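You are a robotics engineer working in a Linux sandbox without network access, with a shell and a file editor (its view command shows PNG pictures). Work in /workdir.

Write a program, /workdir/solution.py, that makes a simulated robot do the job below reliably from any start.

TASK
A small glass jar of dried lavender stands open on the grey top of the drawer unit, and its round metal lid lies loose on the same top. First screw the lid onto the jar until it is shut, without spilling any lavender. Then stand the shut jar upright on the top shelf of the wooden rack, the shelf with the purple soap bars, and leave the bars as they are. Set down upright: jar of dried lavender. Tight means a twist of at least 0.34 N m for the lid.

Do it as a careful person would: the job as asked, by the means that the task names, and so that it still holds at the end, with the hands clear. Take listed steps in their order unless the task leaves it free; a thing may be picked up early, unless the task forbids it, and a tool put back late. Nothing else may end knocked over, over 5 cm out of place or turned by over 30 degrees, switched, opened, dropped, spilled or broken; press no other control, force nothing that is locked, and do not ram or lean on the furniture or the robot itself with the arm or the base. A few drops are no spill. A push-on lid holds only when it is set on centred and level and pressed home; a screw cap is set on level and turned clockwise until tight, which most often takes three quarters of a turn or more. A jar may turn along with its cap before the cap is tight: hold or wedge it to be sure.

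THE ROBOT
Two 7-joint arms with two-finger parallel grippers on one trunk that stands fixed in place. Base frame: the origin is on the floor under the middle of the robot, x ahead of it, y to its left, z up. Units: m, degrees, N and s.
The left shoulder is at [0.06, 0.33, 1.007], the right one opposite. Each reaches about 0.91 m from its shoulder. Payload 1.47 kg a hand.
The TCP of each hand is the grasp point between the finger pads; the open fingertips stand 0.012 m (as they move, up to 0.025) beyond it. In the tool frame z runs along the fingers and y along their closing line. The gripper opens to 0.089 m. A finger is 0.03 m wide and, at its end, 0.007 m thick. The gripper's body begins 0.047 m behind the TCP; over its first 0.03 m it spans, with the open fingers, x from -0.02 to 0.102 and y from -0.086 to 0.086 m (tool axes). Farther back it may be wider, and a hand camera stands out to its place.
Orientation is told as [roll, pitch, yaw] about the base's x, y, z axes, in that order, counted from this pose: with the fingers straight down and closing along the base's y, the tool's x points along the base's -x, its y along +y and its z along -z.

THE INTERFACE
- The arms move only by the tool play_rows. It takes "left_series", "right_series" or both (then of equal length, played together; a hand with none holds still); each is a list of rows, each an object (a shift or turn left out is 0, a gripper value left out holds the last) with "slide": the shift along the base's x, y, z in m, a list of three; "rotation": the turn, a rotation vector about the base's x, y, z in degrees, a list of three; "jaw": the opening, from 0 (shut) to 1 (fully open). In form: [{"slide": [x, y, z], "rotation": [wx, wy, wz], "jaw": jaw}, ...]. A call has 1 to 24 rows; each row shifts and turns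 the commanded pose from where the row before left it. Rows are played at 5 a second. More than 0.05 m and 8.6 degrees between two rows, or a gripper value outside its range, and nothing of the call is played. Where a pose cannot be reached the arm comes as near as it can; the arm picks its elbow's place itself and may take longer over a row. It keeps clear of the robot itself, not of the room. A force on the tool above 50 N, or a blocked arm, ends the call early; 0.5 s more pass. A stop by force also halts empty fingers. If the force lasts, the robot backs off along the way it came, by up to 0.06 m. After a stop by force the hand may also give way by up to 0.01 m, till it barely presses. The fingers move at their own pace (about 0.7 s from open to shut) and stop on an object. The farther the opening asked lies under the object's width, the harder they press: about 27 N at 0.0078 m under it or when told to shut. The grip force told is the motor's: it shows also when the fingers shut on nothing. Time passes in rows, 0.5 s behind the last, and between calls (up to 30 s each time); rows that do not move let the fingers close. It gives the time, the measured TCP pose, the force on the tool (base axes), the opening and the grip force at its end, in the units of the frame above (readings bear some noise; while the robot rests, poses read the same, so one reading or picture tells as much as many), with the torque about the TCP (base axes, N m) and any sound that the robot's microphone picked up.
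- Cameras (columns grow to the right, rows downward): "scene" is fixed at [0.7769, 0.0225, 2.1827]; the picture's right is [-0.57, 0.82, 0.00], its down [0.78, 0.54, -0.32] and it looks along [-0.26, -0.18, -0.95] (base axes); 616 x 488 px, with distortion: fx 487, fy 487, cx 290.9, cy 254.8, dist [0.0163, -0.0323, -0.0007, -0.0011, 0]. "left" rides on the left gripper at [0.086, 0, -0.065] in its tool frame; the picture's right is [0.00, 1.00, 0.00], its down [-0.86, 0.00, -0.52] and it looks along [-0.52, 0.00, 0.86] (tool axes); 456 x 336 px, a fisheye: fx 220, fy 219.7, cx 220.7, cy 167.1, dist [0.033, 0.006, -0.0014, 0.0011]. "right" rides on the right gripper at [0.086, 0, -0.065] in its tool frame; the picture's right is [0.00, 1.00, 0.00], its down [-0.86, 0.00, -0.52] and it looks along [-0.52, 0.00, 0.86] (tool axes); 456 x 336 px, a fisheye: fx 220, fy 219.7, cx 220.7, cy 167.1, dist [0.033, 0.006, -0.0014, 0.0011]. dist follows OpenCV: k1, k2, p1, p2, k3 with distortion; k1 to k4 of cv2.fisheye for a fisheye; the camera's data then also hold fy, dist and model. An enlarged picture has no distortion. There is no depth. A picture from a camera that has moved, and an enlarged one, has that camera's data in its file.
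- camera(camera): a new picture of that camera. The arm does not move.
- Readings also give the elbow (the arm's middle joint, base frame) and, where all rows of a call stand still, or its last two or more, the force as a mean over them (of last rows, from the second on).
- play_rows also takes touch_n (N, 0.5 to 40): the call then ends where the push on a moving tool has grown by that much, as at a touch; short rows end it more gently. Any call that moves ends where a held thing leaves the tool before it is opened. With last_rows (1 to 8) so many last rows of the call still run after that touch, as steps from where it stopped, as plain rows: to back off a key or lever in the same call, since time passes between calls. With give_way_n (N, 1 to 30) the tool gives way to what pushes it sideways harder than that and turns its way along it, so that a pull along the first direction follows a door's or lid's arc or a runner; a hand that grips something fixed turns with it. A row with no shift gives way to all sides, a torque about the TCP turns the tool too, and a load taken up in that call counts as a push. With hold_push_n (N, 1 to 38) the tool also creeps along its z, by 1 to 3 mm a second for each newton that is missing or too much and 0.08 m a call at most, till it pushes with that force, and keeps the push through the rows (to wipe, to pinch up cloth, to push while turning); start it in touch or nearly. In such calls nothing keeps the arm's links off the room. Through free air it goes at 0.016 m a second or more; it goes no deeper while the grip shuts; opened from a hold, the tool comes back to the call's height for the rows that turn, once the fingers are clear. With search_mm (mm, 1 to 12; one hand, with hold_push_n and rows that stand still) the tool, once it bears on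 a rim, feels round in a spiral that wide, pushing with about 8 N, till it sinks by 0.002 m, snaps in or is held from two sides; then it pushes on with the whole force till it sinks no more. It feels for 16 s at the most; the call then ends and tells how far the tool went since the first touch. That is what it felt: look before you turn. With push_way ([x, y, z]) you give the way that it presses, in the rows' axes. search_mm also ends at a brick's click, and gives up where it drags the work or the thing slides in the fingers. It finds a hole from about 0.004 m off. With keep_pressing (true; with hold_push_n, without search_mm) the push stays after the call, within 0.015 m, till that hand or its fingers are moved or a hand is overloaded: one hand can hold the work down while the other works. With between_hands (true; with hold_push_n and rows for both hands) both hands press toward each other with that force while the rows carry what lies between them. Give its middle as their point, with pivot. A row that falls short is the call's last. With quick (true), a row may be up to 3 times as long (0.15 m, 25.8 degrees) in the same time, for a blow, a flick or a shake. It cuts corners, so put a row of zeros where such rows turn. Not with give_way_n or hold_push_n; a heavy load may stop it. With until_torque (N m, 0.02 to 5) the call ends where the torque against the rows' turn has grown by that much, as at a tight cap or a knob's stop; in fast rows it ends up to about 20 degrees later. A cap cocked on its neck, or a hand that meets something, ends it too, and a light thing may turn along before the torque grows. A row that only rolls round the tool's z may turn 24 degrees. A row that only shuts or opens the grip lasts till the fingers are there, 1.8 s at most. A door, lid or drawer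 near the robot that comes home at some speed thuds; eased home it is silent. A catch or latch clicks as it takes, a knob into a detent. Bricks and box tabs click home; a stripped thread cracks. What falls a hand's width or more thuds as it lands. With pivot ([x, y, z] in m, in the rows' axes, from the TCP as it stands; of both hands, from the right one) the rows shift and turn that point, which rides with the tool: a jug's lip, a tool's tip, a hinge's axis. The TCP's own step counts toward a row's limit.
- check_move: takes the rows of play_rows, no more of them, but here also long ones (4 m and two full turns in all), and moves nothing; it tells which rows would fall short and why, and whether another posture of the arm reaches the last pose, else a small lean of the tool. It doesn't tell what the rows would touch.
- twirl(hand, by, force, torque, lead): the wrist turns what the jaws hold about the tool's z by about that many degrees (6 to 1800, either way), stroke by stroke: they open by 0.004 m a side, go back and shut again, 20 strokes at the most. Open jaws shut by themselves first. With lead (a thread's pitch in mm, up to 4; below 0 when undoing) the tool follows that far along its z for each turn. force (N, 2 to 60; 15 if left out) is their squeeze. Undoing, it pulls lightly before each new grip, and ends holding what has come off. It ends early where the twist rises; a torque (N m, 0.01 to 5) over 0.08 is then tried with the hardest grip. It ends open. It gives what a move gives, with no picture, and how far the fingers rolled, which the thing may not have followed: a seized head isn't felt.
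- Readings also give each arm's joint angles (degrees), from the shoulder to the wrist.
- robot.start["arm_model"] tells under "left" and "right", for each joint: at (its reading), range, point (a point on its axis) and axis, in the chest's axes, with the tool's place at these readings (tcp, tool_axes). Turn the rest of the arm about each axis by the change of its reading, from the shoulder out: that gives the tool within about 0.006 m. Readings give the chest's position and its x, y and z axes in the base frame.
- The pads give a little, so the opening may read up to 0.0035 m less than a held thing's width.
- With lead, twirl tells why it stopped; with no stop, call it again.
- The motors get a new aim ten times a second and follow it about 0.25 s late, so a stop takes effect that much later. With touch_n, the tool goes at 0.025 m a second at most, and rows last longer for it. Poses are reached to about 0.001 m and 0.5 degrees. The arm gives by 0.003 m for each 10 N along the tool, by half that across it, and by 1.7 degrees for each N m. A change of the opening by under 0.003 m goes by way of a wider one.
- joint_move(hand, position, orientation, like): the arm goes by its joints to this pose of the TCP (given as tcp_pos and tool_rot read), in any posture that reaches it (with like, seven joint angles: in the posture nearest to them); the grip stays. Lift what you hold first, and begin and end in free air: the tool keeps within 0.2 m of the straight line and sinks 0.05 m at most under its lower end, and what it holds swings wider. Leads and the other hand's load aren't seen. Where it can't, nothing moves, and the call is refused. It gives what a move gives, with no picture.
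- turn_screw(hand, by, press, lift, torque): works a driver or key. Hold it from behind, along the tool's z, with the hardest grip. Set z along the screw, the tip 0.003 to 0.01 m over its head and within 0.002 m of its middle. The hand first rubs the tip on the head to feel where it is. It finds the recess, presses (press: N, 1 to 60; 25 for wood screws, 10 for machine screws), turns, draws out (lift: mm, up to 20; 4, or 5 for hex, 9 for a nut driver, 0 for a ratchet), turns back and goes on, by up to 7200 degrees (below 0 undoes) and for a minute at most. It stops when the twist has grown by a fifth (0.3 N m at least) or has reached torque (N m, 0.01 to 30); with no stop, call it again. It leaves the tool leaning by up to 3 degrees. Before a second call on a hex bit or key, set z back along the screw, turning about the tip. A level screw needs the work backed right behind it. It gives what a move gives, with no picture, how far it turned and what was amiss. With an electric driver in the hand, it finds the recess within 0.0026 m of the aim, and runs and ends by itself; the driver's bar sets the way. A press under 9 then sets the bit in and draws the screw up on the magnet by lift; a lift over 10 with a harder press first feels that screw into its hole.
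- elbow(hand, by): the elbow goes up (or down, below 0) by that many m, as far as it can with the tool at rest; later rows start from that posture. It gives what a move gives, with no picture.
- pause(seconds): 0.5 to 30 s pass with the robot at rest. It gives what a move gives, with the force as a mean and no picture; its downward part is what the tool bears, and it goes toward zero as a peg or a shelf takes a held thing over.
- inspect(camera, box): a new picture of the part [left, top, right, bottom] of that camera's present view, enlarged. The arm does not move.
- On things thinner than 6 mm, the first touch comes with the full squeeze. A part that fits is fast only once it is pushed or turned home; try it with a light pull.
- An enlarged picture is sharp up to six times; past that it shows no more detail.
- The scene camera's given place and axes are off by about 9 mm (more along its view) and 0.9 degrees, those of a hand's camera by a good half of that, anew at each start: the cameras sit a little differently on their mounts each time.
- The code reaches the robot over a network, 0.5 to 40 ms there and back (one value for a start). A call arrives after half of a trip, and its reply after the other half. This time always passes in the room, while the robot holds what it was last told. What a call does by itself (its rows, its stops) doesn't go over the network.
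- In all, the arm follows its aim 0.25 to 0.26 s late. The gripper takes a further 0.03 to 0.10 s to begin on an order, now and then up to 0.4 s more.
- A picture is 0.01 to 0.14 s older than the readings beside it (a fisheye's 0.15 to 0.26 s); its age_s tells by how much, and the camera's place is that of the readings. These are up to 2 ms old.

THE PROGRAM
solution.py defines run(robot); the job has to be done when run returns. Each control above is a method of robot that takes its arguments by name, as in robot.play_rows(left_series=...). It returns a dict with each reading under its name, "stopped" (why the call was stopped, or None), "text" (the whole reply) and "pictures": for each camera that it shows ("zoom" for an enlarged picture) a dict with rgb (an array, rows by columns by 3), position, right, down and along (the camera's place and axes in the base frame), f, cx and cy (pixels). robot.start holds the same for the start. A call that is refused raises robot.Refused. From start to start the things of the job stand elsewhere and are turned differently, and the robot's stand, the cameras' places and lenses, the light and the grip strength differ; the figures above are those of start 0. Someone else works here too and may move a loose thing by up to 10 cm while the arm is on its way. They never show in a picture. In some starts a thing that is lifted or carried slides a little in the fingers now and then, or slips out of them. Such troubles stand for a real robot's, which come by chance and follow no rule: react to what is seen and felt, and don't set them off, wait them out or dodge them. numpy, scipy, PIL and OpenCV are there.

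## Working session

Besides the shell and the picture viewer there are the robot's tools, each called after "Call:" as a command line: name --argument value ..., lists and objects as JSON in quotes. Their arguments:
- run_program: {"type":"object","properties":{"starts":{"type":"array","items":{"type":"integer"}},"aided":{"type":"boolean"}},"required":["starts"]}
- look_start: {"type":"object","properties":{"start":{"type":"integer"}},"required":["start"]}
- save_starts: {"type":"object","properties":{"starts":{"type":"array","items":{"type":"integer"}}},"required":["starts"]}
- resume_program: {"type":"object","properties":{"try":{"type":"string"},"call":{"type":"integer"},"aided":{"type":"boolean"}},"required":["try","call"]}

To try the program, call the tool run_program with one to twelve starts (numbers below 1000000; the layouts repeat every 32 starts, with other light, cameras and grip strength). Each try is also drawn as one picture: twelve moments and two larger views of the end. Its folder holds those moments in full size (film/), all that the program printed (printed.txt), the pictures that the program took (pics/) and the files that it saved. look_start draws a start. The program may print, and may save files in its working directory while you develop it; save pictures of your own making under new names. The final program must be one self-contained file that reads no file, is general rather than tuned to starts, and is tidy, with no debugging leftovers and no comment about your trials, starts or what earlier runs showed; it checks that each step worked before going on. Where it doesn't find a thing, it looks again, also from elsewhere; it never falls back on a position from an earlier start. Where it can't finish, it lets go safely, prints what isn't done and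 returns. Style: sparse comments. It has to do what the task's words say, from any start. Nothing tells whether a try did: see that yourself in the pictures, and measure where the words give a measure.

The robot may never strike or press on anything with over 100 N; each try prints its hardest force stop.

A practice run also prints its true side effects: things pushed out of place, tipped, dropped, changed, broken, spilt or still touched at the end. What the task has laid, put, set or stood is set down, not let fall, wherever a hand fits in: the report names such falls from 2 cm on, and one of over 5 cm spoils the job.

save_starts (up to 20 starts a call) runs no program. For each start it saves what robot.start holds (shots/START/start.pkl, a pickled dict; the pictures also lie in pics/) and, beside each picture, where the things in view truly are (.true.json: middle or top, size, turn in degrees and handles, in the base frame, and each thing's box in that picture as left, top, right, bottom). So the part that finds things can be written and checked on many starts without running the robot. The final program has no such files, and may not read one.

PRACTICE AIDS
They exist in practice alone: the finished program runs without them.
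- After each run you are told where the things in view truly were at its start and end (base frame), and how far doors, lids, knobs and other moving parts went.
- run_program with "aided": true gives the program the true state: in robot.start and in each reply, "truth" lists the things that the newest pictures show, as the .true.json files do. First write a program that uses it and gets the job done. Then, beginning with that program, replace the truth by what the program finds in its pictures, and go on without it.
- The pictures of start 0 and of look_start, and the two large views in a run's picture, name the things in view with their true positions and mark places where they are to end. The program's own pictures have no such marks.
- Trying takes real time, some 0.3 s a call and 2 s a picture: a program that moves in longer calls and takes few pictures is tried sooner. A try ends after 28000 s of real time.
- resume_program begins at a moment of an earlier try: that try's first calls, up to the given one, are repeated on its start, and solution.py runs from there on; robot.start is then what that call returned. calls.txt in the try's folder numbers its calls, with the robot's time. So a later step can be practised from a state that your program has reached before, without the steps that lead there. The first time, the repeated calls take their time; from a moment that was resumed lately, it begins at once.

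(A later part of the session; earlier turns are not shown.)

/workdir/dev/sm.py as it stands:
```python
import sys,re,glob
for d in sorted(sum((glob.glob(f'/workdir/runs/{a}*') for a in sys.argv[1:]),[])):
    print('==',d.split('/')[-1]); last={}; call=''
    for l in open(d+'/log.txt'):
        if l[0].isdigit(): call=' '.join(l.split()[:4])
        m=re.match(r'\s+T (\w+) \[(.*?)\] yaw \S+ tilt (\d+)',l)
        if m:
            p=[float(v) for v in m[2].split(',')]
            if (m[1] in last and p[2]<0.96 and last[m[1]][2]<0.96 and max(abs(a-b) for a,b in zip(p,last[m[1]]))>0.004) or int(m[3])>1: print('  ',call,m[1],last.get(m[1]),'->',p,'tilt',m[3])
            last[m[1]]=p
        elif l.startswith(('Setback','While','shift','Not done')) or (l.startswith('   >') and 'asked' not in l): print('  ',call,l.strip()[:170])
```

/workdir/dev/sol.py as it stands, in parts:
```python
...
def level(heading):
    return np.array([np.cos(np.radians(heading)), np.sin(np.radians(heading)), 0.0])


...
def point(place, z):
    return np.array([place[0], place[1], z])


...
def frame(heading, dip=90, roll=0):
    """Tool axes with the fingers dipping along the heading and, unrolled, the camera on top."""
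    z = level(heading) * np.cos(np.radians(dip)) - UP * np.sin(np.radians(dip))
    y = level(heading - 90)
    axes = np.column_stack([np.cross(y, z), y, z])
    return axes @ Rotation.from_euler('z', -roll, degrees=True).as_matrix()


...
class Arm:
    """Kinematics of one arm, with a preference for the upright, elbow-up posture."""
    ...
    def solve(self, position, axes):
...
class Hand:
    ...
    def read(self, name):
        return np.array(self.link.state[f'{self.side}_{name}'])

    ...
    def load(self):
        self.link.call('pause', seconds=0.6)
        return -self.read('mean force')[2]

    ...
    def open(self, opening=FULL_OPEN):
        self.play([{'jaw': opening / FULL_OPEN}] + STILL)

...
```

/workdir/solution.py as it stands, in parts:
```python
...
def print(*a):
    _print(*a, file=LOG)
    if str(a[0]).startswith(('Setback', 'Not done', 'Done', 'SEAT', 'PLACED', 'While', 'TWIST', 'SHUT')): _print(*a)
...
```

Call:
run_program --starts '[224,229,231,234,238,241,245,247]' --aided true

```text
start 224: the program ran to its end; ended at 222 s after 150 calls; force stops 0; side effects: none; picture: runs/030_start224/film.png
truly, at the start (base frame, m): jar of lavender middle [0.732, 0.11, 0.946], turned -56.0 degrees; top shelf of the curing rack top [0.69, -0.325, 1.25], turned -90.0 degrees; lavender soap bar middle [0.502, -0.36, 1.281], turned -95.0 degrees; lavender soap bar middle [0.573, -0.361, 1.281], turned -90.0 degrees; charcoal swirl soap bar middle [0.506, -0.358, 1.031], turned -91.0 degrees; charcoal swirl soap bar middle [0.5, -0.247, 1.031], turned -92.0 degrees; charcoal swirl soap bar middle [0.58, -0.36, 1.031], turned -85.0 degrees; charcoal swirl soap bar middle [0.572, -0.247, 1.031], turned -84.0 degrees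; lavender soap bar middle [0.647, -0.254, 1.281], turned -95.0 degrees; round charcoal soap middle [0.49, 0.35, 0.912], turned -90.0 degrees; round charcoal soap middle [0.49, 0.266, 0.912], turned -20.0 degrees; charcoal swirl soap bar middle [0.649, -0.254, 1.031], turned -87.0 degrees; round charcoal soap middle [0.57, 0.342, 0.912], turned 50.0 degrees; round charcoal soap middle [0.57, 0.258, 0.912], turned 120.0 degrees; lavender soap bar middle [0.73, -0.36, 1.281], turned -90.0 degrees; lavender soap bar middle [0.726, -0.253, 1.281], turned -93.0 degrees
truly, at the end (base frame, m): jar of lavender middle [0.555, -0.235, 1.296], turned -97.0 degrees; top shelf of the curing rack top [0.69, -0.325, 1.25], turned -90.0 degrees; lid middle [0.555, -0.235, 1.339], turned 26.0 degrees; lavender soap bar middle [0.502, -0.36, 1.281], turned -95.0 degrees; lavender soap bar middle [0.573, -0.361, 1.281], turned -90.0 degrees; lavender soap bar middle [0.647, -0.254, 1.281], turned -95.0 degrees; lavender soap bar middle [0.726, -0.253, 1.281], turned -93.0 degrees; lavender soap bar middle [0.73, -0.36, 1.281], turned -90.0 degrees; round charcoal soap middle [0.49, 0.35, 0.912], turned -90.0 degrees; lavender soap bar middle [0.795, -0.25, 1.281], turned -88.0 degrees; round charcoal soap middle [0.49, 0.266, 0.912], turned -20.0 degrees; charcoal swirl soap bar middle [0.5, -0.247, 1.031], turned -92.0 degrees; lavender soap bar middle [0.81, -0.36, 1.28], turned -90.0 degrees; charcoal swirl soap bar middle [0.572, -0.247, 1.031], turned -84.0 degrees; round charcoal soap middle [0.57, 0.342, 0.912], turned 50.0 degrees; charcoal swirl soap bar middle [0.506, -0.358, 1.031], turned -91.0 degrees
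truly, parts that move: top base unit drawer slides from 0 (shut) to 475 (open) mm: 0 at the start, 0 to 0 on the way, 0 at the end; second base unit drawer slides from 0 (shut) to 475 (open) mm: 0 at the start, 0 to 0 on the way, 0 at the end
SEAT 0 -8.8
TWIST 0.48 249
SHUT 0.7
PLACED 0.0 59
Done: the lid is tight and the jar stands on the top shelf.

start 229: the program ran to its end; ended at 270 s after 184 calls; force stops 0; side effects: none; picture: runs/030_start229/film.png
truly, at the start (base frame, m): jar of lavender middle [0.626, 0.233, 0.946], turned -91.0 degrees; top shelf of the curing rack top [0.89, -0.325, 1.25], turned -90.0 degrees; lavender soap bar middle [0.702, -0.36, 1.281], turned -95.0 degrees; charcoal swirl soap bar middle [0.706, -0.358, 1.031], turned -91.0 degrees; charcoal swirl soap bar middle [0.7, -0.247, 1.031], turned -92.0 degrees
truly, at the end (base frame, m): jar of lavender middle [0.762, -0.235, 1.296], turned -128.0 degrees; top shelf of the curing rack top [0.89, -0.325, 1.25], turned -90.0 degrees; lid middle [0.762, -0.235, 1.339], turned 52.0 degrees; lavender soap bar middle [0.702, -0.36, 1.281], turned -95.0 degrees; lavender soap bar middle [0.773, -0.361, 1.281], turned -90.0 degrees; lavender soap bar middle [0.847, -0.254, 1.281], turned -95.0 degrees; lavender soap bar middle [0.926, -0.253, 1.281], turned -93.0 degrees; lavender soap bar middle [0.93, -0.36, 1.281], turned -90.0 degrees; lavender soap bar middle [0.995, -0.25, 1.281], turned -88.0 degrees; charcoal swirl soap bar middle [0.7, -0.247, 1.031], turned -92.0 degrees; lavender soap bar middle [1.01, -0.36, 1.28], turned -90.0 degrees; charcoal swirl soap bar middle [0.772, -0.247, 1.031], turned -84.0 degrees; charcoal swirl soap bar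 middle [0.706, -0.358, 1.031], turned -91.0 degrees; charcoal swirl soap bar middle [0.78, -0.36, 1.031], turned -85.0 degrees; charcoal swirl soap bar middle [0.849, -0.254, 1.031], turned -87.0 degrees; charcoal swirl soap bar middle [0.93, -0.245, 1.031], turned -90.0 degrees
truly, parts that move: top base unit drawer slides from 0 (shut) to 475 (open) mm: 0 at the start, 0 to 0 on the way, 0 at the end; second base unit drawer slides from 0 (shut) to 475 (open) mm: 0 at the start, 0 to 0 on the way, 0 at the end
SEAT 0 -0.3
SEAT slid -8.7
TWIST 0.52 249
SHUT 0.7
PLACED 0.001 32
Done: the lid is tight and the jar stands on the top shelf.

start 231: the program ran to its end; ended at 291 s after 198 calls; force stops 0; side effects: none; picture: runs/030_start231/film.png
truly, at the start (base frame, m): jar of lavender middle [0.668, 0.167, 0.946], turned -10.0 degrees; top shelf of the curing rack top [0.69, -0.325, 1.25], turned -90.0 degrees; lavender soap bar middle [0.502, -0.36, 1.281], turned -95.0 degrees; lavender soap bar middle [0.573, -0.361, 1.281], turned -90.0 degrees; charcoal swirl soap bar middle [0.506, -0.358, 1.031], turned -91.0 degrees; charcoal swirl soap bar middle [0.5, -0.247, 1.031], turned -92.0 degrees; charcoal swirl soap bar middle [0.58, -0.36, 1.031], turned -85.0 degrees; charcoal swirl soap bar middle [0.572, -0.247, 1.031], turned -84.0 degrees; lavender soap bar middle [0.647, -0.254, 1.281], turned -95.0 degrees; round charcoal soap middle [0.49, 0.353, 0.912], turned -20.0 degrees; round charcoal soap middle [0.49, 0.437, 0.912], turned -90.0 degrees; charcoal swirl soap bar middle [0.649, -0.254, 1.031], turned -87.0 degrees; round charcoal soap middle [0.57, 0.345, 0.912], turned 120.0 degrees; lavender soap bar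 middle [0.73, -0.36, 1.281], turned -90.0 degrees; lavender soap bar middle [0.726, -0.253, 1.281], turned -93.0 degrees; round charcoal soap middle [0.57, 0.429, 0.912], turned 50.0 degrees
truly, at the end (base frame, m): jar of lavender middle [0.561, -0.235, 1.296], turned -64.0 degrees; top shelf of the curing rack top [0.69, -0.325, 1.25], turned -90.0 degrees; lid middle [0.561, -0.235, 1.339], turned 24.0 degrees; lavender soap bar middle [0.502, -0.36, 1.281], turned -95.0 degrees; lavender soap bar middle [0.573, -0.361, 1.281], turned -90.0 degrees; lavender soap bar middle [0.647, -0.254, 1.281], turned -95.0 degrees; lavender soap bar middle [0.726, -0.253, 1.281], turned -93.0 degrees; lavender soap bar middle [0.73, -0.36, 1.281], turned -90.0 degrees; lavender soap bar middle [0.795, -0.25, 1.281], turned -88.0 degrees; round charcoal soap middle [0.49, 0.353, 0.912], turned -20.0 degrees; round charcoal soap middle [0.49, 0.437, 0.912], turned -90.0 degrees; charcoal swirl soap bar middle [0.5, -0.247, 1.031], turned -92.0 degrees; lavender soap bar middle [0.81, -0.36, 1.28], turned -90.0 degrees; round charcoal soap middle [0.57, 0.345, 0.912], turned 120.0 degrees; charcoal swirl soap bar middle [0.506, -0.358, 1.031], turned -91.0 degrees; round charcoal soap middle [0.57, 0.429, 0.912], turned 50.0 degrees
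truly, parts that move: top base unit drawer slides from 0 (shut) to 475 (open) mm: 0 at the start, 0 to 0 on the way, 0 at the end; second base unit drawer slides from 0 (shut) to 475 (open) mm: 0 at the start, 0 to 0 on the way, 0 at the end
SEAT 0 -8.6
TWIST 0.48 249
SHUT 0.0
Setback: the right hand was stopped: stopped in row 15 (right hand): the held thing left the tool; the commanded pose is now the measured one.
PLACED 0.0075 59
Done: the lid is tight and the jar stands on the top shelf.

start 234: the program ran to its end; ended at 215 s after 150 calls; force stops 0; side effects: none; picture: runs/030_start234/film.png
truly, at the start (base frame, m): jar of lavender middle [0.502, 0.13, 0.946], turned 84.0 degrees; top shelf of the curing rack top [0.69, -0.325, 1.25], turned -90.0 degrees; lavender soap bar middle [0.502, -0.36, 1.281], turned -95.0 degrees; lavender soap bar middle [0.573, -0.361, 1.281], turned -90.0 degrees; charcoal swirl soap bar middle [0.506, -0.358, 1.031], turned -91.0 degrees; charcoal swirl soap bar middle [0.5, -0.247, 1.031], turned -92.0 degrees; charcoal swirl soap bar middle [0.58, -0.36, 1.031], turned -85.0 degrees; charcoal swirl soap bar middle [0.572, -0.247, 1.031], turned -84.0 degrees; lavender soap bar middle [0.647, -0.254, 1.281], turned -95.0 degrees; round charcoal soap middle [0.519, 0.306, 0.912], turned -20.0 degrees; round charcoal soap middle [0.519, 0.39, 0.912], turned -90.0 degrees; charcoal swirl soap bar middle [0.649, -0.254, 1.031], turned -87.0 degrees; lavender soap bar middle [0.73, -0.36, 1.281], turned -90.0 degrees; lavender soap bar middle [0.726, -0.253, 1.281], turned -93.0 degrees; round charcoal soap middle [0.599, 0.298, 0.912], turned 120.0 degrees; round charcoal soap middle [0.599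, 0.382, 0.912], turned 50.0 degrees
truly, at the end (base frame, m): jar of lavender middle [0.556, -0.232, 1.296], turned 40.0 degrees; top shelf of the curing rack top [0.69, -0.325, 1.25], turned -90.0 degrees; lid middle [0.556, -0.232, 1.339], turned 36.0 degrees; lavender soap bar middle [0.502, -0.36, 1.281], turned -95.0 degrees; lavender soap bar middle [0.573, -0.361, 1.281], turned -90.0 degrees; lavender soap bar middle [0.647, -0.254, 1.281], turned -95.0 degrees; lavender soap bar middle [0.726, -0.253, 1.281], turned -93.0 degrees; lavender soap bar middle [0.73, -0.36, 1.281], turned -90.0 degrees; lavender soap bar middle [0.795, -0.25, 1.281], turned -88.0 degrees; round charcoal soap middle [0.519, 0.306, 0.912], turned -20.0 degrees; round charcoal soap middle [0.519, 0.39, 0.912], turned -90.0 degrees; charcoal swirl soap bar middle [0.5, -0.247, 1.031], turned -92.0 degrees; lavender soap bar middle [0.81, -0.36, 1.28], turned -90.0 degrees; charcoal swirl soap bar middle [0.572, -0.247, 1.031], turned -84.0 degrees; charcoal swirl soap bar middle [0.506, -0.358, 1.031], turned -91.0 degrees; round charcoal soap middle [0.599, 0.298, 0.912], turned 120.0 degrees
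truly, parts that move: top base unit drawer slides from 0 (shut) to 475 (open) mm: 0 at the start, 0 to 0 on the way, 0 at the end; second base unit drawer slides from 0 (shut) to 475 (open) mm: 0 at the start, 0 to 0 on the way, 0 at the end
SEAT 0 -8.8
TWIST 0.48 249
SHUT 1.3
PLACED 0.0001 59
Done: the lid is tight and the jar stands on the top shelf.

start 238: the program ran to its end; ended at 222 s after 157 calls; force stops 0; side effects: none; picture: runs/030_start238/film.png
truly, at the start (base frame, m): jar of lavender middle [0.548, 0.209, 0.946], turned -48.0 degrees; top shelf of the curing rack top [0.74, -0.325, 1.25], turned -90.0 degrees; lavender soap bar middle [0.552, -0.36, 1.281], turned -95.0 degrees; lavender soap bar middle [0.623, -0.361, 1.281], turned -90.0 degrees; charcoal swirl soap bar middle [0.556, -0.358, 1.031], turned -91.0 degrees; charcoal swirl soap bar middle [0.55, -0.247, 1.031], turned -92.0 degrees; charcoal swirl soap bar middle [0.63, -0.36, 1.031], turned -85.0 degrees; charcoal swirl soap bar middle [0.622, -0.247, 1.031], turned -84.0 degrees; lavender soap bar middle [0.697, -0.254, 1.281], turned -95.0 degrees; round charcoal soap middle [0.54, 0.332, 0.912], turned -20.0 degrees; round charcoal soap middle [0.54, 0.416, 0.912], turned -90.0 degrees; charcoal swirl soap bar middle [0.699, -0.254, 1.031], turned -87.0 degrees; round charcoal soap middle [0.62, 0.324, 0.912], turned 120.0 degrees; round charcoal soap middle [0.62, 0.408, 0.912], turned 50.0 degrees
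truly, at the end (base frame, m): jar of lavender middle [0.601, -0.235, 1.296], turned -88.0 degrees; top shelf of the curing rack top [0.74, -0.325, 1.25], turned -90.0 degrees; lid middle [0.601, -0.235, 1.339], turned 31.0 degrees; lavender soap bar middle [0.552, -0.36, 1.281], turned -95.0 degrees; lavender soap bar middle [0.623, -0.361, 1.281], turned -90.0 degrees; lavender soap bar middle [0.697, -0.254, 1.281], turned -95.0 degrees; lavender soap bar middle [0.776, -0.253, 1.281], turned -93.0 degrees; lavender soap bar middle [0.78, -0.36, 1.281], turned -90.0 degrees; lavender soap bar middle [0.845, -0.25, 1.281], turned -88.0 degrees; round charcoal soap middle [0.54, 0.332, 0.912], turned -20.0 degrees; charcoal swirl soap bar middle [0.55, -0.247, 1.031], turned -92.0 degrees; round charcoal soap middle [0.54, 0.416, 0.912], turned -90.0 degrees; lavender soap bar middle [0.86, -0.36, 1.28], turned -90.0 degrees; charcoal swirl soap bar middle [0.622, -0.247, 1.031], turned -84.0 degrees; charcoal swirl soap bar middle [0.556, -0.358, 1.031], turned -91.0 degrees; charcoal swirl soap bar middle [0.63, -0.36, 1.031], turned -85.0 degrees
truly, parts that move: top base unit drawer slides from 0 (shut) to 475 (open) mm: 0 at the start, 0 to 0 on the way, 0 at the end; second base unit drawer slides from 0 (shut) to 475 (open) mm: 0 at the start, 0 to 0 on the way, 0 at the end
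SEAT 0 -8.7
TWIST 0.51 249
SHUT 0.0
PLACED -0.0003 53
Done: the lid is tight and the jar stands on the top shelf.

start 241: the program ran to its end; ended at 224 s after 153 calls; force stops 0; side effects: none; picture: runs/030_start241/film.png
truly, at the start (base frame, m): jar of lavender middle [0.623, 0.094, 0.946], turned 78.0 degrees; top shelf of the curing rack top [0.69, -0.325, 1.25], turned -90.0 degrees; lavender soap bar middle [0.502, -0.36, 1.281], turned -95.0 degrees; lavender soap bar middle [0.573, -0.361, 1.281], turned -90.0 degrees; charcoal swirl soap bar middle [0.506, -0.358, 1.031], turned -91.0 degrees; charcoal swirl soap bar middle [0.5, -0.247, 1.031], turned -92.0 degrees; charcoal swirl soap bar middle [0.58, -0.36, 1.031], turned -85.0 degrees; charcoal swirl soap bar middle [0.572, -0.247, 1.031], turned -84.0 degrees; lavender soap bar middle [0.647, -0.254, 1.281], turned -95.0 degrees; round charcoal soap middle [0.49, 0.354, 0.912], turned -90.0 degrees; round charcoal soap middle [0.49, 0.27, 0.912], turned -20.0 degrees; charcoal swirl soap bar middle [0.649, -0.254, 1.031], turned -87.0 degrees; round charcoal soap middle [0.57, 0.346, 0.912], turned 50.0 degrees; round charcoal soap middle [0.57, 0.262, 0.912], turned 120.0 degrees; lavender soap bar middle [0.73, -0.36, 1.281], turned -90.0 degrees; lavender soap bar middle [0.726, -0.253, 1.281], turned -93.0 degrees
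truly, at the end (base frame, m): jar of lavender middle [0.562, -0.231, 1.296], turned 38.0 degrees; top shelf of the curing rack top [0.69, -0.325, 1.25], turned -90.0 degrees; lid middle [0.562, -0.231, 1.339], turned 23.0 degrees; lavender soap bar middle [0.502, -0.36, 1.281], turned -95.0 degrees; lavender soap bar middle [0.573, -0.361, 1.281], turned -90.0 degrees; lavender soap bar middle [0.647, -0.254, 1.281], turned -95.0 degrees; lavender soap bar middle [0.726, -0.253, 1.281], turned -93.0 degrees; lavender soap bar middle [0.73, -0.36, 1.281], turned -90.0 degrees; lavender soap bar middle [0.795, -0.25, 1.281], turned -88.0 degrees; round charcoal soap middle [0.49, 0.354, 0.912], turned -90.0 degrees; round charcoal soap middle [0.49, 0.27, 0.912], turned -20.0 degrees; charcoal swirl soap bar middle [0.5, -0.247, 1.031], turned -92.0 degrees; lavender soap bar middle [0.81, -0.36, 1.28], turned -90.0 degrees; round charcoal soap middle [0.57, 0.346, 0.912], turned 50.0 degrees; charcoal swirl soap bar middle [0.572, -0.247, 1.031], turned -84.0 degrees; round charcoal soap middle [0.57, 0.262, 0.912], turned 120.0 degrees
truly, parts that move: top base unit drawer slides from 0 (shut) to 475 (open) mm: 0 at the start, 0 to 0 on the way, 0 at the end; second base unit drawer slides from 0 (shut) to 475 (open) mm: 0 at the start, 0 to 0 on the way, 0 at the end
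SEAT 0 -8.6
TWIST 0.53 249
SHUT 2.0
PLACED -0.0003 59
Done: the lid is tight and the jar stands on the top shelf.

start 245: the program ran to its end; ended at 252 s after 179 calls; force stops 0; side effects: none; picture: runs/030_start245/film.png
truly, at the start (base frame, m): jar of lavender middle [0.529, 0.226, 0.946], turned -5.0 degrees; top shelf of the curing rack top [0.79, -0.325, 1.25], turned -90.0 degrees; lavender soap bar middle [0.602, -0.36, 1.281], turned -95.0 degrees; charcoal swirl soap bar middle [0.606, -0.358, 1.031], turned -91.0 degrees; charcoal swirl soap bar middle [0.6, -0.247, 1.031], turned -92.0 degrees; lavender soap bar middle [0.673, -0.361, 1.281], turned -90.0 degrees; charcoal swirl soap bar middle [0.672, -0.247, 1.031], turned -84.0 degrees; charcoal swirl soap bar middle [0.68, -0.36, 1.031], turned -85.0 degrees; round charcoal soap middle [0.59, 0.361, 0.912], turned -20.0 degrees; round charcoal soap middle [0.59, 0.445, 0.912], turned -90.0 degrees; lavender soap bar middle [0.747, -0.254, 1.281], turned -95.0 degrees
truly, at the end (base frame, m): jar of lavender middle [0.655, -0.242, 1.296], turned -46.0 degrees; top shelf of the curing rack top [0.79, -0.325, 1.25], turned -90.0 degrees; lid middle [0.655, -0.242, 1.339], turned 24.0 degrees; lavender soap bar middle [0.602, -0.36, 1.281], turned -95.0 degrees; lavender soap bar middle [0.673, -0.361, 1.281], turned -90.0 degrees; lavender soap bar middle [0.747, -0.254, 1.281], turned -95.0 degrees; lavender soap bar middle [0.826, -0.253, 1.281], turned -93.0 degrees; lavender soap bar middle [0.83, -0.36, 1.281], turned -90.0 degrees; lavender soap bar middle [0.895, -0.25, 1.281], turned -88.0 degrees; charcoal swirl soap bar middle [0.6, -0.247, 1.031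], turned -92.0 degrees; lavender soap bar middle [0.91, -0.36, 1.28], turned -90.0 degrees; charcoal swirl soap bar middle [0.672, -0.247, 1.031], turned -84.0 degrees; charcoal swirl soap bar middle [0.606, -0.358, 1.031], turned -91.0 degrees; round charcoal soap middle [0.59, 0.361, 0.912], turned -20.0 degrees; charcoal swirl soap bar middle [0.68, -0.36, 1.031], turned -85.0 degrees; charcoal swirl soap bar middle [0.749, -0.254, 1.031], turned -87.0 degrees
truly, parts that move: top base unit drawer slides from 0 (shut) to 475 (open) mm: 0 at the start, 0 to 0 on the way, 0 at the end; second base unit drawer slides from 0 (shut) to 475 (open) mm: 0 at the start, 0 to 0 on the way, 0 at the end
SEAT 0 0.0
SEAT slid -8.6
TWIST 0.54 249
SHUT 0.7
PLACED -0.0008 50
Done: the lid is tight and the jar stands on the top shelf.

start 247: the program ran to its end; ended at 317 s after 221 calls; force stops 0; side effects: none; picture: runs/030_start247/film.png
truly, at the start (base frame, m): jar of lavender middle [0.672, 0.138, 0.946], turned 39.0 degrees; top shelf of the curing rack top [0.69, -0.325, 1.25], turned -90.0 degrees; lavender soap bar middle [0.502, -0.36, 1.281], turned -95.0 degrees; lavender soap bar middle [0.573, -0.361, 1.281], turned -90.0 degrees; charcoal swirl soap bar middle [0.506, -0.358, 1.031], turned -91.0 degrees; charcoal swirl soap bar middle [0.5, -0.247, 1.031], turned -92.0 degrees; charcoal swirl soap bar middle [0.58, -0.36, 1.031], turned -85.0 degrees; charcoal swirl soap bar middle [0.572, -0.247, 1.031], turned -84.0 degrees; lavender soap bar middle [0.647, -0.254, 1.281], turned -95.0 degrees; round charcoal soap middle [0.49, 0.367, 0.912], turned -20.0 degrees; round charcoal soap middle [0.49, 0.451, 0.912],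 turned -90.0 degrees; charcoal swirl soap bar middle [0.649, -0.254, 1.031], turned -87.0 degrees; round charcoal soap middle [0.57, 0.359, 0.912], turned 120.0 degrees; lavender soap bar middle [0.73, -0.36, 1.281], turned -90.0 degrees; lavender soap bar middle [0.726, -0.253, 1.281], turned -93.0 degrees; round charcoal soap middle [0.57, 0.443, 0.912], turned 50.0 degrees
truly, at the end (base frame, m): jar of lavender middle [0.558, -0.244, 1.296], turned -5.0 degrees; top shelf of the curing rack top [0.69, -0.325, 1.25], turned -90.0 degrees; lid middle [0.558, -0.244, 1.339], turned 31.0 degrees; lavender soap bar middle [0.502, -0.36, 1.281], turned -95.0 degrees; lavender soap bar middle [0.573, -0.361, 1.281], turned -90.0 degrees; lavender soap bar middle [0.647, -0.254, 1.281], turned -95.0 degrees; lavender soap bar middle [0.726, -0.253, 1.281], turned -93.0 degrees; lavender soap bar middle [0.73, -0.36, 1.281], turned -90.0 degrees; round charcoal soap middle [0.49, 0.367, 0.912], turned -20.0 degrees; lavender soap bar middle [0.795, -0.25, 1.281], turned -88.0 degrees; round charcoal soap middle [0.49, 0.451, 0.912], turned -90.0 degrees; charcoal swirl soap bar middle [0.5, -0.247, 1.031], turned -92.0 degrees; lavender soap bar middle [0.81, -0.36, 1.28], turned -90.0 degrees; round charcoal soap middle [0.57, 0.359, 0.912], turned 120.0 degrees; charcoal swirl soap bar middle [0.572, -0.247, 1.031], turned -84.0 degrees; charcoal swirl soap bar middle [0.506, -0.358, 1.031], turned -91.0 degrees
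truly, parts that move: top base unit drawer slides from 0 (shut) to 475 (open) mm: 0 at the start, 0 to 0 on the way, 0 at the end; second base unit drawer slides from 0 (shut) to 475 (open) mm: 0 at the start, 0 to 0 on the way, 0 at the end
Setback: the jar touched something while it was carried.
SEAT 0 -9.1
TWIST 0.54 249
SHUT 1.3
Setback: the right hand has no good hold of the jar.
PLACED 0.0098 59
Done: the lid is tight and the jar stands on the top shelf.
```

```bash
cd /workdir/dev; python sm.py 030 | grep -v "shift\| p l .* jar \[" | cut -c1-170; for n in 231 247; do grep -B2 -A3 "^Setback: the right" ../runs/030_start$n/log.txt | cut -c1-170; done; for d in 030_start229 030_start245 029_start222 029_start220 030_start224; do echo $d; grep -B8 -m1 "^SEAT" ../runs/$d/log.txt | grep "T jar\|T lid" | tail -2;  done
```

```text
== 030_start224
== 030_start229
   63 p l 91.6 lid [0.77, 0.064, 0.907] -> [0.646, 0.087, 0.907] tilt 0
== 030_start231
   136 p r 204.3 > stopped in row 15 (right hand): the held thing left the tool; the commanded pose is now the measured one
   136 p r 204.3 Setback: the right hand was stopped: stopped in row 15 (right hand): the held thing left the tool; the commanded pose is now the measured one.
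   192 j r 281.3 jar [0.452, 0.238, 1.047] -> [0.559, -0.235, 1.34] tilt 4
   192 j r 281.3 lid [0.452, 0.238, 1.09] -> [0.556, -0.236, 1.382] tilt 4
== 030_start234
== 030_start238
== 030_start241
== 030_start245
   59 p l 81.1 lid [0.67, 0.085, 0.907] -> [0.65, 0.098, 0.907] tilt 0
== 030_start247
   32 p l 41.9 Setback: the jar touched something while it was carried.
   167 p r 242.8 Setback: the right hand has no good hold of the jar.
   215 j r 307.4 jar [0.446, 0.241, 1.046] -> [0.556, -0.245, 1.342] tilt 2
   215 j r 307.4 lid [0.446, 0.241, 1.089] -> [0.554, -0.245, 1.384] tilt 2
136 p r 204.3 [0.4473, 0.2381, 1.0623] [0.3, 31.1, -124.1] [56 19  0 89  0 41  0] w 0.0 22.9 [0.54, 0.22, 0.48] [0.0, -0.02, -0.02]
   > stopped in row 15 (right hand): the held thing left the tool; the commanded pose is now the measured one
Setback: the right hand was stopped: stopped in row 15 (right hand): the held thing left the tool; the commanded pose is now the measured one.
137 p l 205.6 [0.3585, 0.3309, 1.2106] [0.3, -0.2, -179.7] [  7 -27  -4 102  -2 106   2] w 0.0817 0.0 [-0.13, 0.1, 0.16] [0.0, -0.01, -0.04]
138 p l 206.9 [0.3585, 0.3309, 1.2106] [0.3, -0.2, -179.7] [  7 -27  -4 102  -2 106   2] w 0.0886 0.0 [0.24, 0.02, -0.15] [-0.04, 0.04, 0.0]
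139 j r 208.6 [0.4336, 0.1704, 1.079] [0.0, 24.8, -126.9] [54 10 -1 96  0 50  0] w 0.0 23.0 [0.0, 0.5, -0.2] [-0.02, 0.02, -0.02]
166 p r 239.3 [0.4458, 0.2385, 0.9644] [0.1, 31.1, -124.2] [56 23 -1 99  0 26  0] w 0.0656 27.1 [0.05, 0.11, -0.05] [0.03, 0.02, -0.01]
167 p r 242.8 [0.4465, 0.2387, 1.0639] [0.1, 30.9, -124.2] [56 19  0 88  0 42  0] w 0.0577 26.5 [-0.06, -0.11, -1.73] [0.02, -0.01, -0.01]
Setback: the right hand has no good hold of the jar.
168 p l 244.1 [0.3605, 0.3296, 1.2106] [-0.2, -0.5, 179.8] [  7 -26  -4 101  -2 106   3] w 0.0815 0.0 [0.09, 0.01, -0.22] [0.01, 0.04, 0.02]
169 p l 245.4 [0.3606, 0.3296, 1.2106] [-0.2, -0.5, 179.8] [  7 -26  -4 101  -2 106   3] w 0.0889 0.1 [0.13, -0.21, 0.09] [-0.01, 0.03, -0.01]
170 p r 250.9 [0.4456, 0.2395, 0.9966] [0.1, 31.0, -124.2] [56 22  0 96 -1 31  0] w 0.0577 26.6 [-0.1, -0.1, -0.3] [0.03, -0.03, -0.01]
030_start229
      T jar [0.648, 0.21, 0.946] yaw -91.0 tilt 0 [0.9, 0.993]
      T lid [0.647, 0.209, 1.007] yaw -10.0 tilt 0 [0.999, 1.014]
030_start245
      T jar [0.547, 0.229, 0.946] yaw -5.0 tilt 0 [0.9, 0.993]
      T lid [0.548, 0.228, 1.008] yaw -34.0 tilt 0 [1.0, 1.016]
029_start222
      T jar [0.448, 0.188, 0.946] yaw -74.0 tilt 0 [0.9, 0.993]
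      T lid [0.449, 0.189, 1.008] yaw -22.0 tilt 0 [1.0, 1.015]
029_start220
      T jar [0.503, 0.147, 0.946] yaw -102.0 tilt 0 [0.9, 0.993]
      T lid [0.503, 0.146, 1.011] yaw -31.0 tilt 1 [1.004, 1.019]
030_start224
      T jar [0.449, 0.169, 0.946] yaw -56.0 tilt 0 [0.9, 0.993]
      T lid [0.449, 0.17, 1.008] yaw -34.0 tilt 0 [1.001, 1.016]
```

View /workdir/runs/030_start231/film.png

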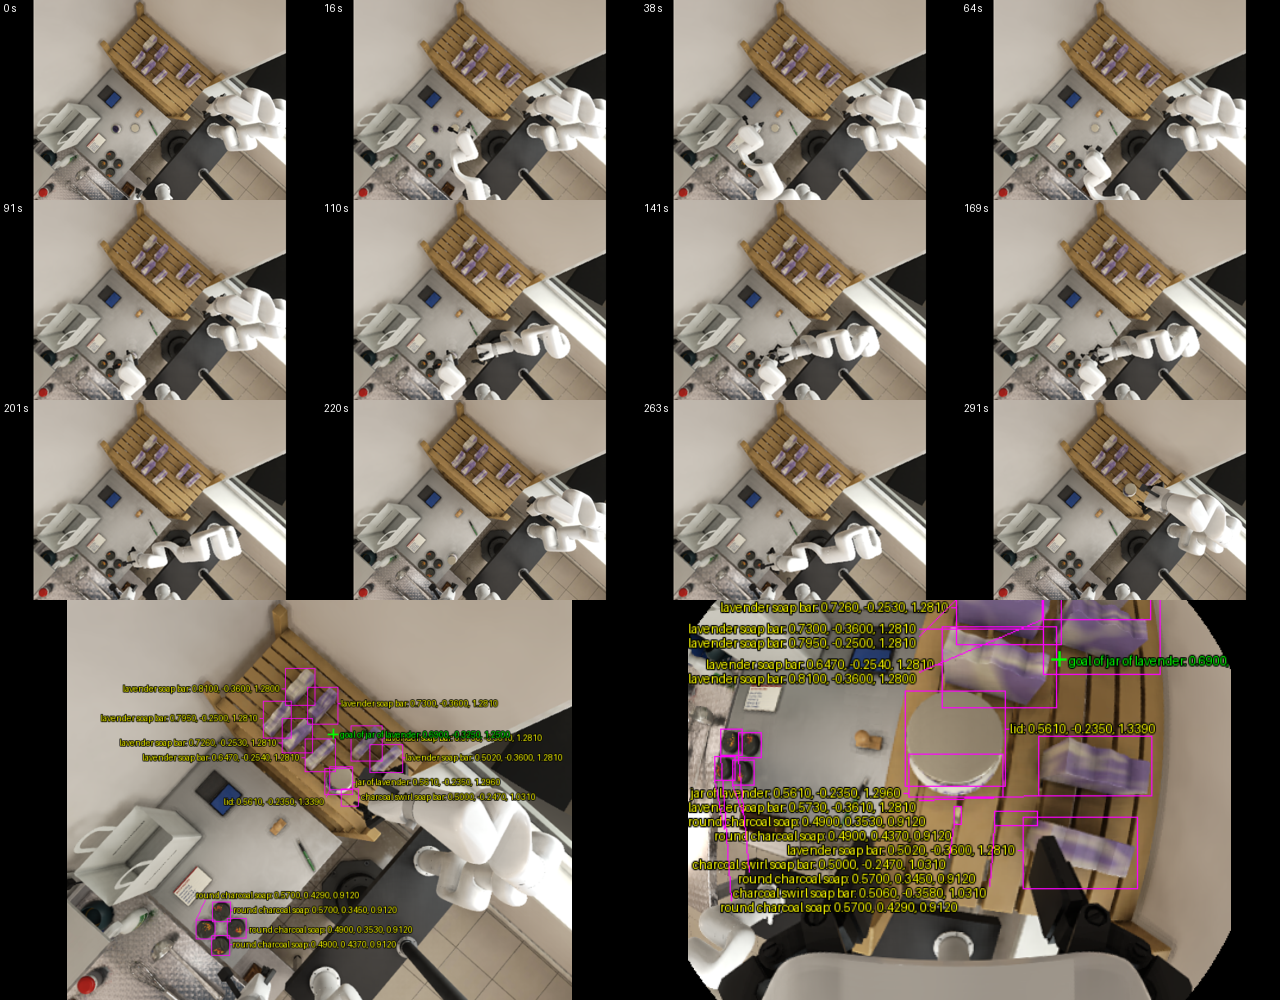

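```bash
cd /workdir/dev; cp sol.py sol_v4.py; tail -32 ../runs/028_start197/solution.py | cut -c1-200; python - <<'E'
import json,glob,pickle
import numpy as np
print([round(json.load(open(glob.glob(f'/workdir/shots/{s}/pics/*scene*.true.json')[0]))['things'][1].get('top',[0])[0]-0.69,2) for s in range(32)])
exec('\n'.join(l for l in open('sol.py').read().split('\n') if '#DBG' not in l))
st=pickle.load(open('../shots/0/start.pkl','rb')); arm=Arm(st,'left'); sh=arm.points[0]
for r in (0.42,0.5,0.56,0.62):
  for off in (-150,-120,-90,-60,-30,0,30,60,90,120,150):
    p=point(sh+r*level(-25),0.96)
    qs=[arm.solve(p,frame(-25+off,d)) for d in (115,70,25)]
    print(r,off,*['None' if q is None else q.round().astype(int) for q in qs])
E
```

```text
import numpy as np
def run(robot):
    last = [None]
    def show(r0):
        r = robot.camera(camera='right')
        p = r0['right_tcp_pos']
        for t in r.get('truth') or []:
            if t['name'].startswith('jar'):
                rel = np.array(t['centre']) - p
                if last[0] is None or abs(rel - last[0]).max() > 0.0015 or r0['stopped']:
                    print(r0['t'], p, r0['right_grip_width'], r0['right_ft_force'], r0['right_ft_torque'], 'rel', rel.round(4), t['yaw'], t['tilt'], r0['stopped'], 'thud' in r0['text'])
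                    last[0] = rel
    h = np.radians(42)
    a = np.array([np.cos(h), np.sin(h), 0]); s = np.array([np.sin(h), -np.cos(h), 0])
    robot.play_rows(right_series=[{'slide': (a * 0.002 + [0, 0, -0.003]).tolist(), 'rotation': (s * 4).tolist()}] * 5 + [{}, {}])
    show(robot.play_rows(right_series=[{'jaw': 0}, {}, {}]))
    show(robot.play_rows(right_series=[{'slide': [0, 0, 0.1 / 13]}] * 13 + [{}, {}]))
    for k in range(20):
        r = robot.play_rows(right_series=[{'slide': [0.0, -0.003, 0.004]}] * 3)
        show(r)
        if r['stopped']: break
    print(r['t'], r['right_tcp_pos'])
[0.0, 0.0, 0.0, 0.05, 0.0, 0.2, 0.0, 0.0, 0.0, 0.0, 0.0, 0.05, 0.0, 0.0, 0.05, 0.0, 0.0, 0.0, 0.05, 0.05, 0.0, 0.1, 0.0, 0.0, 0.0, 0.0, 0.0, 0.0, 0.05, 0.0, 0.0, 0.0]
0.42 -150 [  26  -22    3  147  -22   36 -130] [  20    6    0  110    8   83 -157] [  12   43    2   68   21  130 -157]
0.42 -120 [ 33 -15   2 138 -30  52 -93] [  17    0    0  117   16   76 -134] [   1   29    2   94   37  112 -145]
0.42 -90 [ 37  -5   1 126 -26  68 -66] [  16   -7   -1  127   22   65 -110] [  -5   12    2  119   53   92 -138]
0.42 -60 [ 36   3   0 114 -19  80 -43] [ 19 -14  -2 136  23  53 -81] [  -2   -7   -1  143   73   71 -133]
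0.42 -30 [ 31   9   0 105 -10  88 -22] [ 23 -20  -2 144  16  40 -45] [  13  -25   -2  160  104   39 -131]
0.42 0 [ 25  12   0 102   0  91   0] [ 25 -22   0 147   0  35   0] [ 25 -11   0 175   0 -49   0]
0.42 30 [ 19   9   0 105  10  88  22] [ 27 -20   2 144 -16  40  45] [  36  -25    2  160 -104   39  131]
0.42 60 [ 14   3   0 114  19  80  43] [ 31 -14   2 136 -23  53  81] [ 52  -7   1 143 -73  71 133]
0.42 90 [ 13  -5  -1 126  27  68  66] [ 34  -7   1 127 -22  65 110] [ 55  12  -2 119 -53  92 138]
0.42 120 [ 17 -15  -2 138  30  52  93] [ 33   0   0 117 -16  76 134] [ 49  29  -2  94 -37 112 145]
0.42 150 [ 24 -22  -3 147  22  36 130] [ 30   5   0 110  -8  83 157] [ 38  43  -2  68 -21 130 157]
0.5 -150 [  28   -6    1  132  -24   35 -129] [  20   21    1   89    8   88 -156] None
0.5 -120 [ 33   0   0 122 -30  52 -94] [  17   15    1   98   16   79 -132] [   2   45    5   68   39  117 -136]
0.5 -90 [ 36   9  -1 109 -26  69 -69] [  16    8    1  110   21   67 -108] [  -3   24    4  103   55   92 -132]
0.5 -60 [ 35  18  -1  95 -19  84 -46] [ 18   1   0 120  23  53 -80] [   1    5    1  129   76   68 -130]
0.5 -30 [ 31  25  -1  83 -10  94 -24] [ 22  -4   0 129  17  40 -45] [  16   -8   -1  144  109   38 -134]
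0.5 0 [25 28  0 78  0 98  0] [ 25  -6   0 132   0  34   0] [ 25   2   0 160   0 -47   0]
0.5 30 [19 25  1 83 10 94 24] [ 28  -4   0 129 -17  40  45] [  34   -8    1  144 -109   38  134]
0.5 60 [15 18  1 95 19 84 46] [ 32   1   0 121 -23  53  80] [ 49   5  -1 129 -76  68 130]
0.5 90 [ 14   9   1 109  26  69  69] [ 34   8  -1 110 -21  67 108] [ 53  24  -4 103 -55  92 132]
0.5 120 [ 17   0   0 122  30  52  94] [ 33  15  -1  98 -16  79 132] [ 48  45  -5  68 -39 117 136]
0.5 150 [ 22  -6  -1 132  24  35 129] [ 30  21  -1  89  -8  88 156] None
0.56 -150 [  29    5   -1  120  -23   36 -130] [  20   35    1   68    8   95 -154] None
0.56 -120 [ 34  11  -2 109 -29  54 -96] [  17   28    2   80   15   84 -130] [   2   73   18   22   36  128 -117]
0.56 -90 [ 36  20  -2  94 -25  72 -71] [  16   19    2   95   21   70 -105] [  -2   34    6   88   55   92 -127]
0.56 -60 [ 35  31  -2  76 -18  89 -49] [ 18  12   1 107  22  55 -78] [   2   15    3  117   76   66 -127]
0.56 -30 [ 31  41  -1  59 -10 103 -26] [ 21   7   1 116  16  42 -44] [  16    2    0  133  110   37 -133]
0.56 0 [ 25  46   0  50   0 109   0] [ 25   5   0 119   0  36   0] [ 25  11   0 148   0 -43   0]
0.56 30 [ 19  41   1  59  10 103  26] [ 29   7  -1 116 -16  42  44] [  34    2    0  133 -110   37  133]
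0.56 60 [15 31  2 76 18 89 49] [ 32  12  -1 107 -22  55  78] [ 48  15  -3 117 -76  66 127]
0.56 90 [14 20  2 94 25 72 71] [ 34  19  -2  95 -21  70 105] [ 51  34  -6  88 -55  92 127]
0.56 120 [ 16  11   2 109  29  54  96] [ 33  28  -2  80 -15  84 130] [ 47  73 -17  22 -38 129 118]
0.56 150 [ 21   5   1 120  23  36 130] [ 30  35  -1  68  -8  95 154] None
0.62 -150 [  30   16   -2  106  -21   39 -133] None None
0.62 -120 [  35   22   -3   94  -26   57 -100] [  17   44    2   54   15   93 -126] None
0.62 -90 [ 36  33  -3  75 -24  77 -75] [  16   32    3   76   19   76 -102] [   0   47    8   69   54   94 -119]
0.62 -60 [ 34  49  -3  46 -18 100 -54] [ 17  23   2  91  20  59 -75] [   3   24    6  104   75   64 -122]
0.62 -30 None [ 21  18   2 101  15  45 -42] [  16   12    2  120  108   35 -129]
0.62 0 None [ 25  16   0 105   0  39   0] [ 25  19   0 135   0 -39   0]
0.62 30 None [ 29  18  -2 101 -15  45  42] [  34   12   -2  120 -108   35  130]
0.62 60 [ 16  49   3  46  18 100  54] [ 33  23  -2  91 -20  59  75] [ 47  24  -6 104 -75  64 122]
0.62 90 [14 33  3 75 24 77 75] [ 34  32  -3  76 -19  76 102] [ 50  47  -8  69 -54  94 119]
0.62 120 [ 15  22   3  94  26  57 100] [ 33  44  -2  54 -15  93 126] None
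0.62 150 [ 20  16   2 106  21  39 133] None None
```

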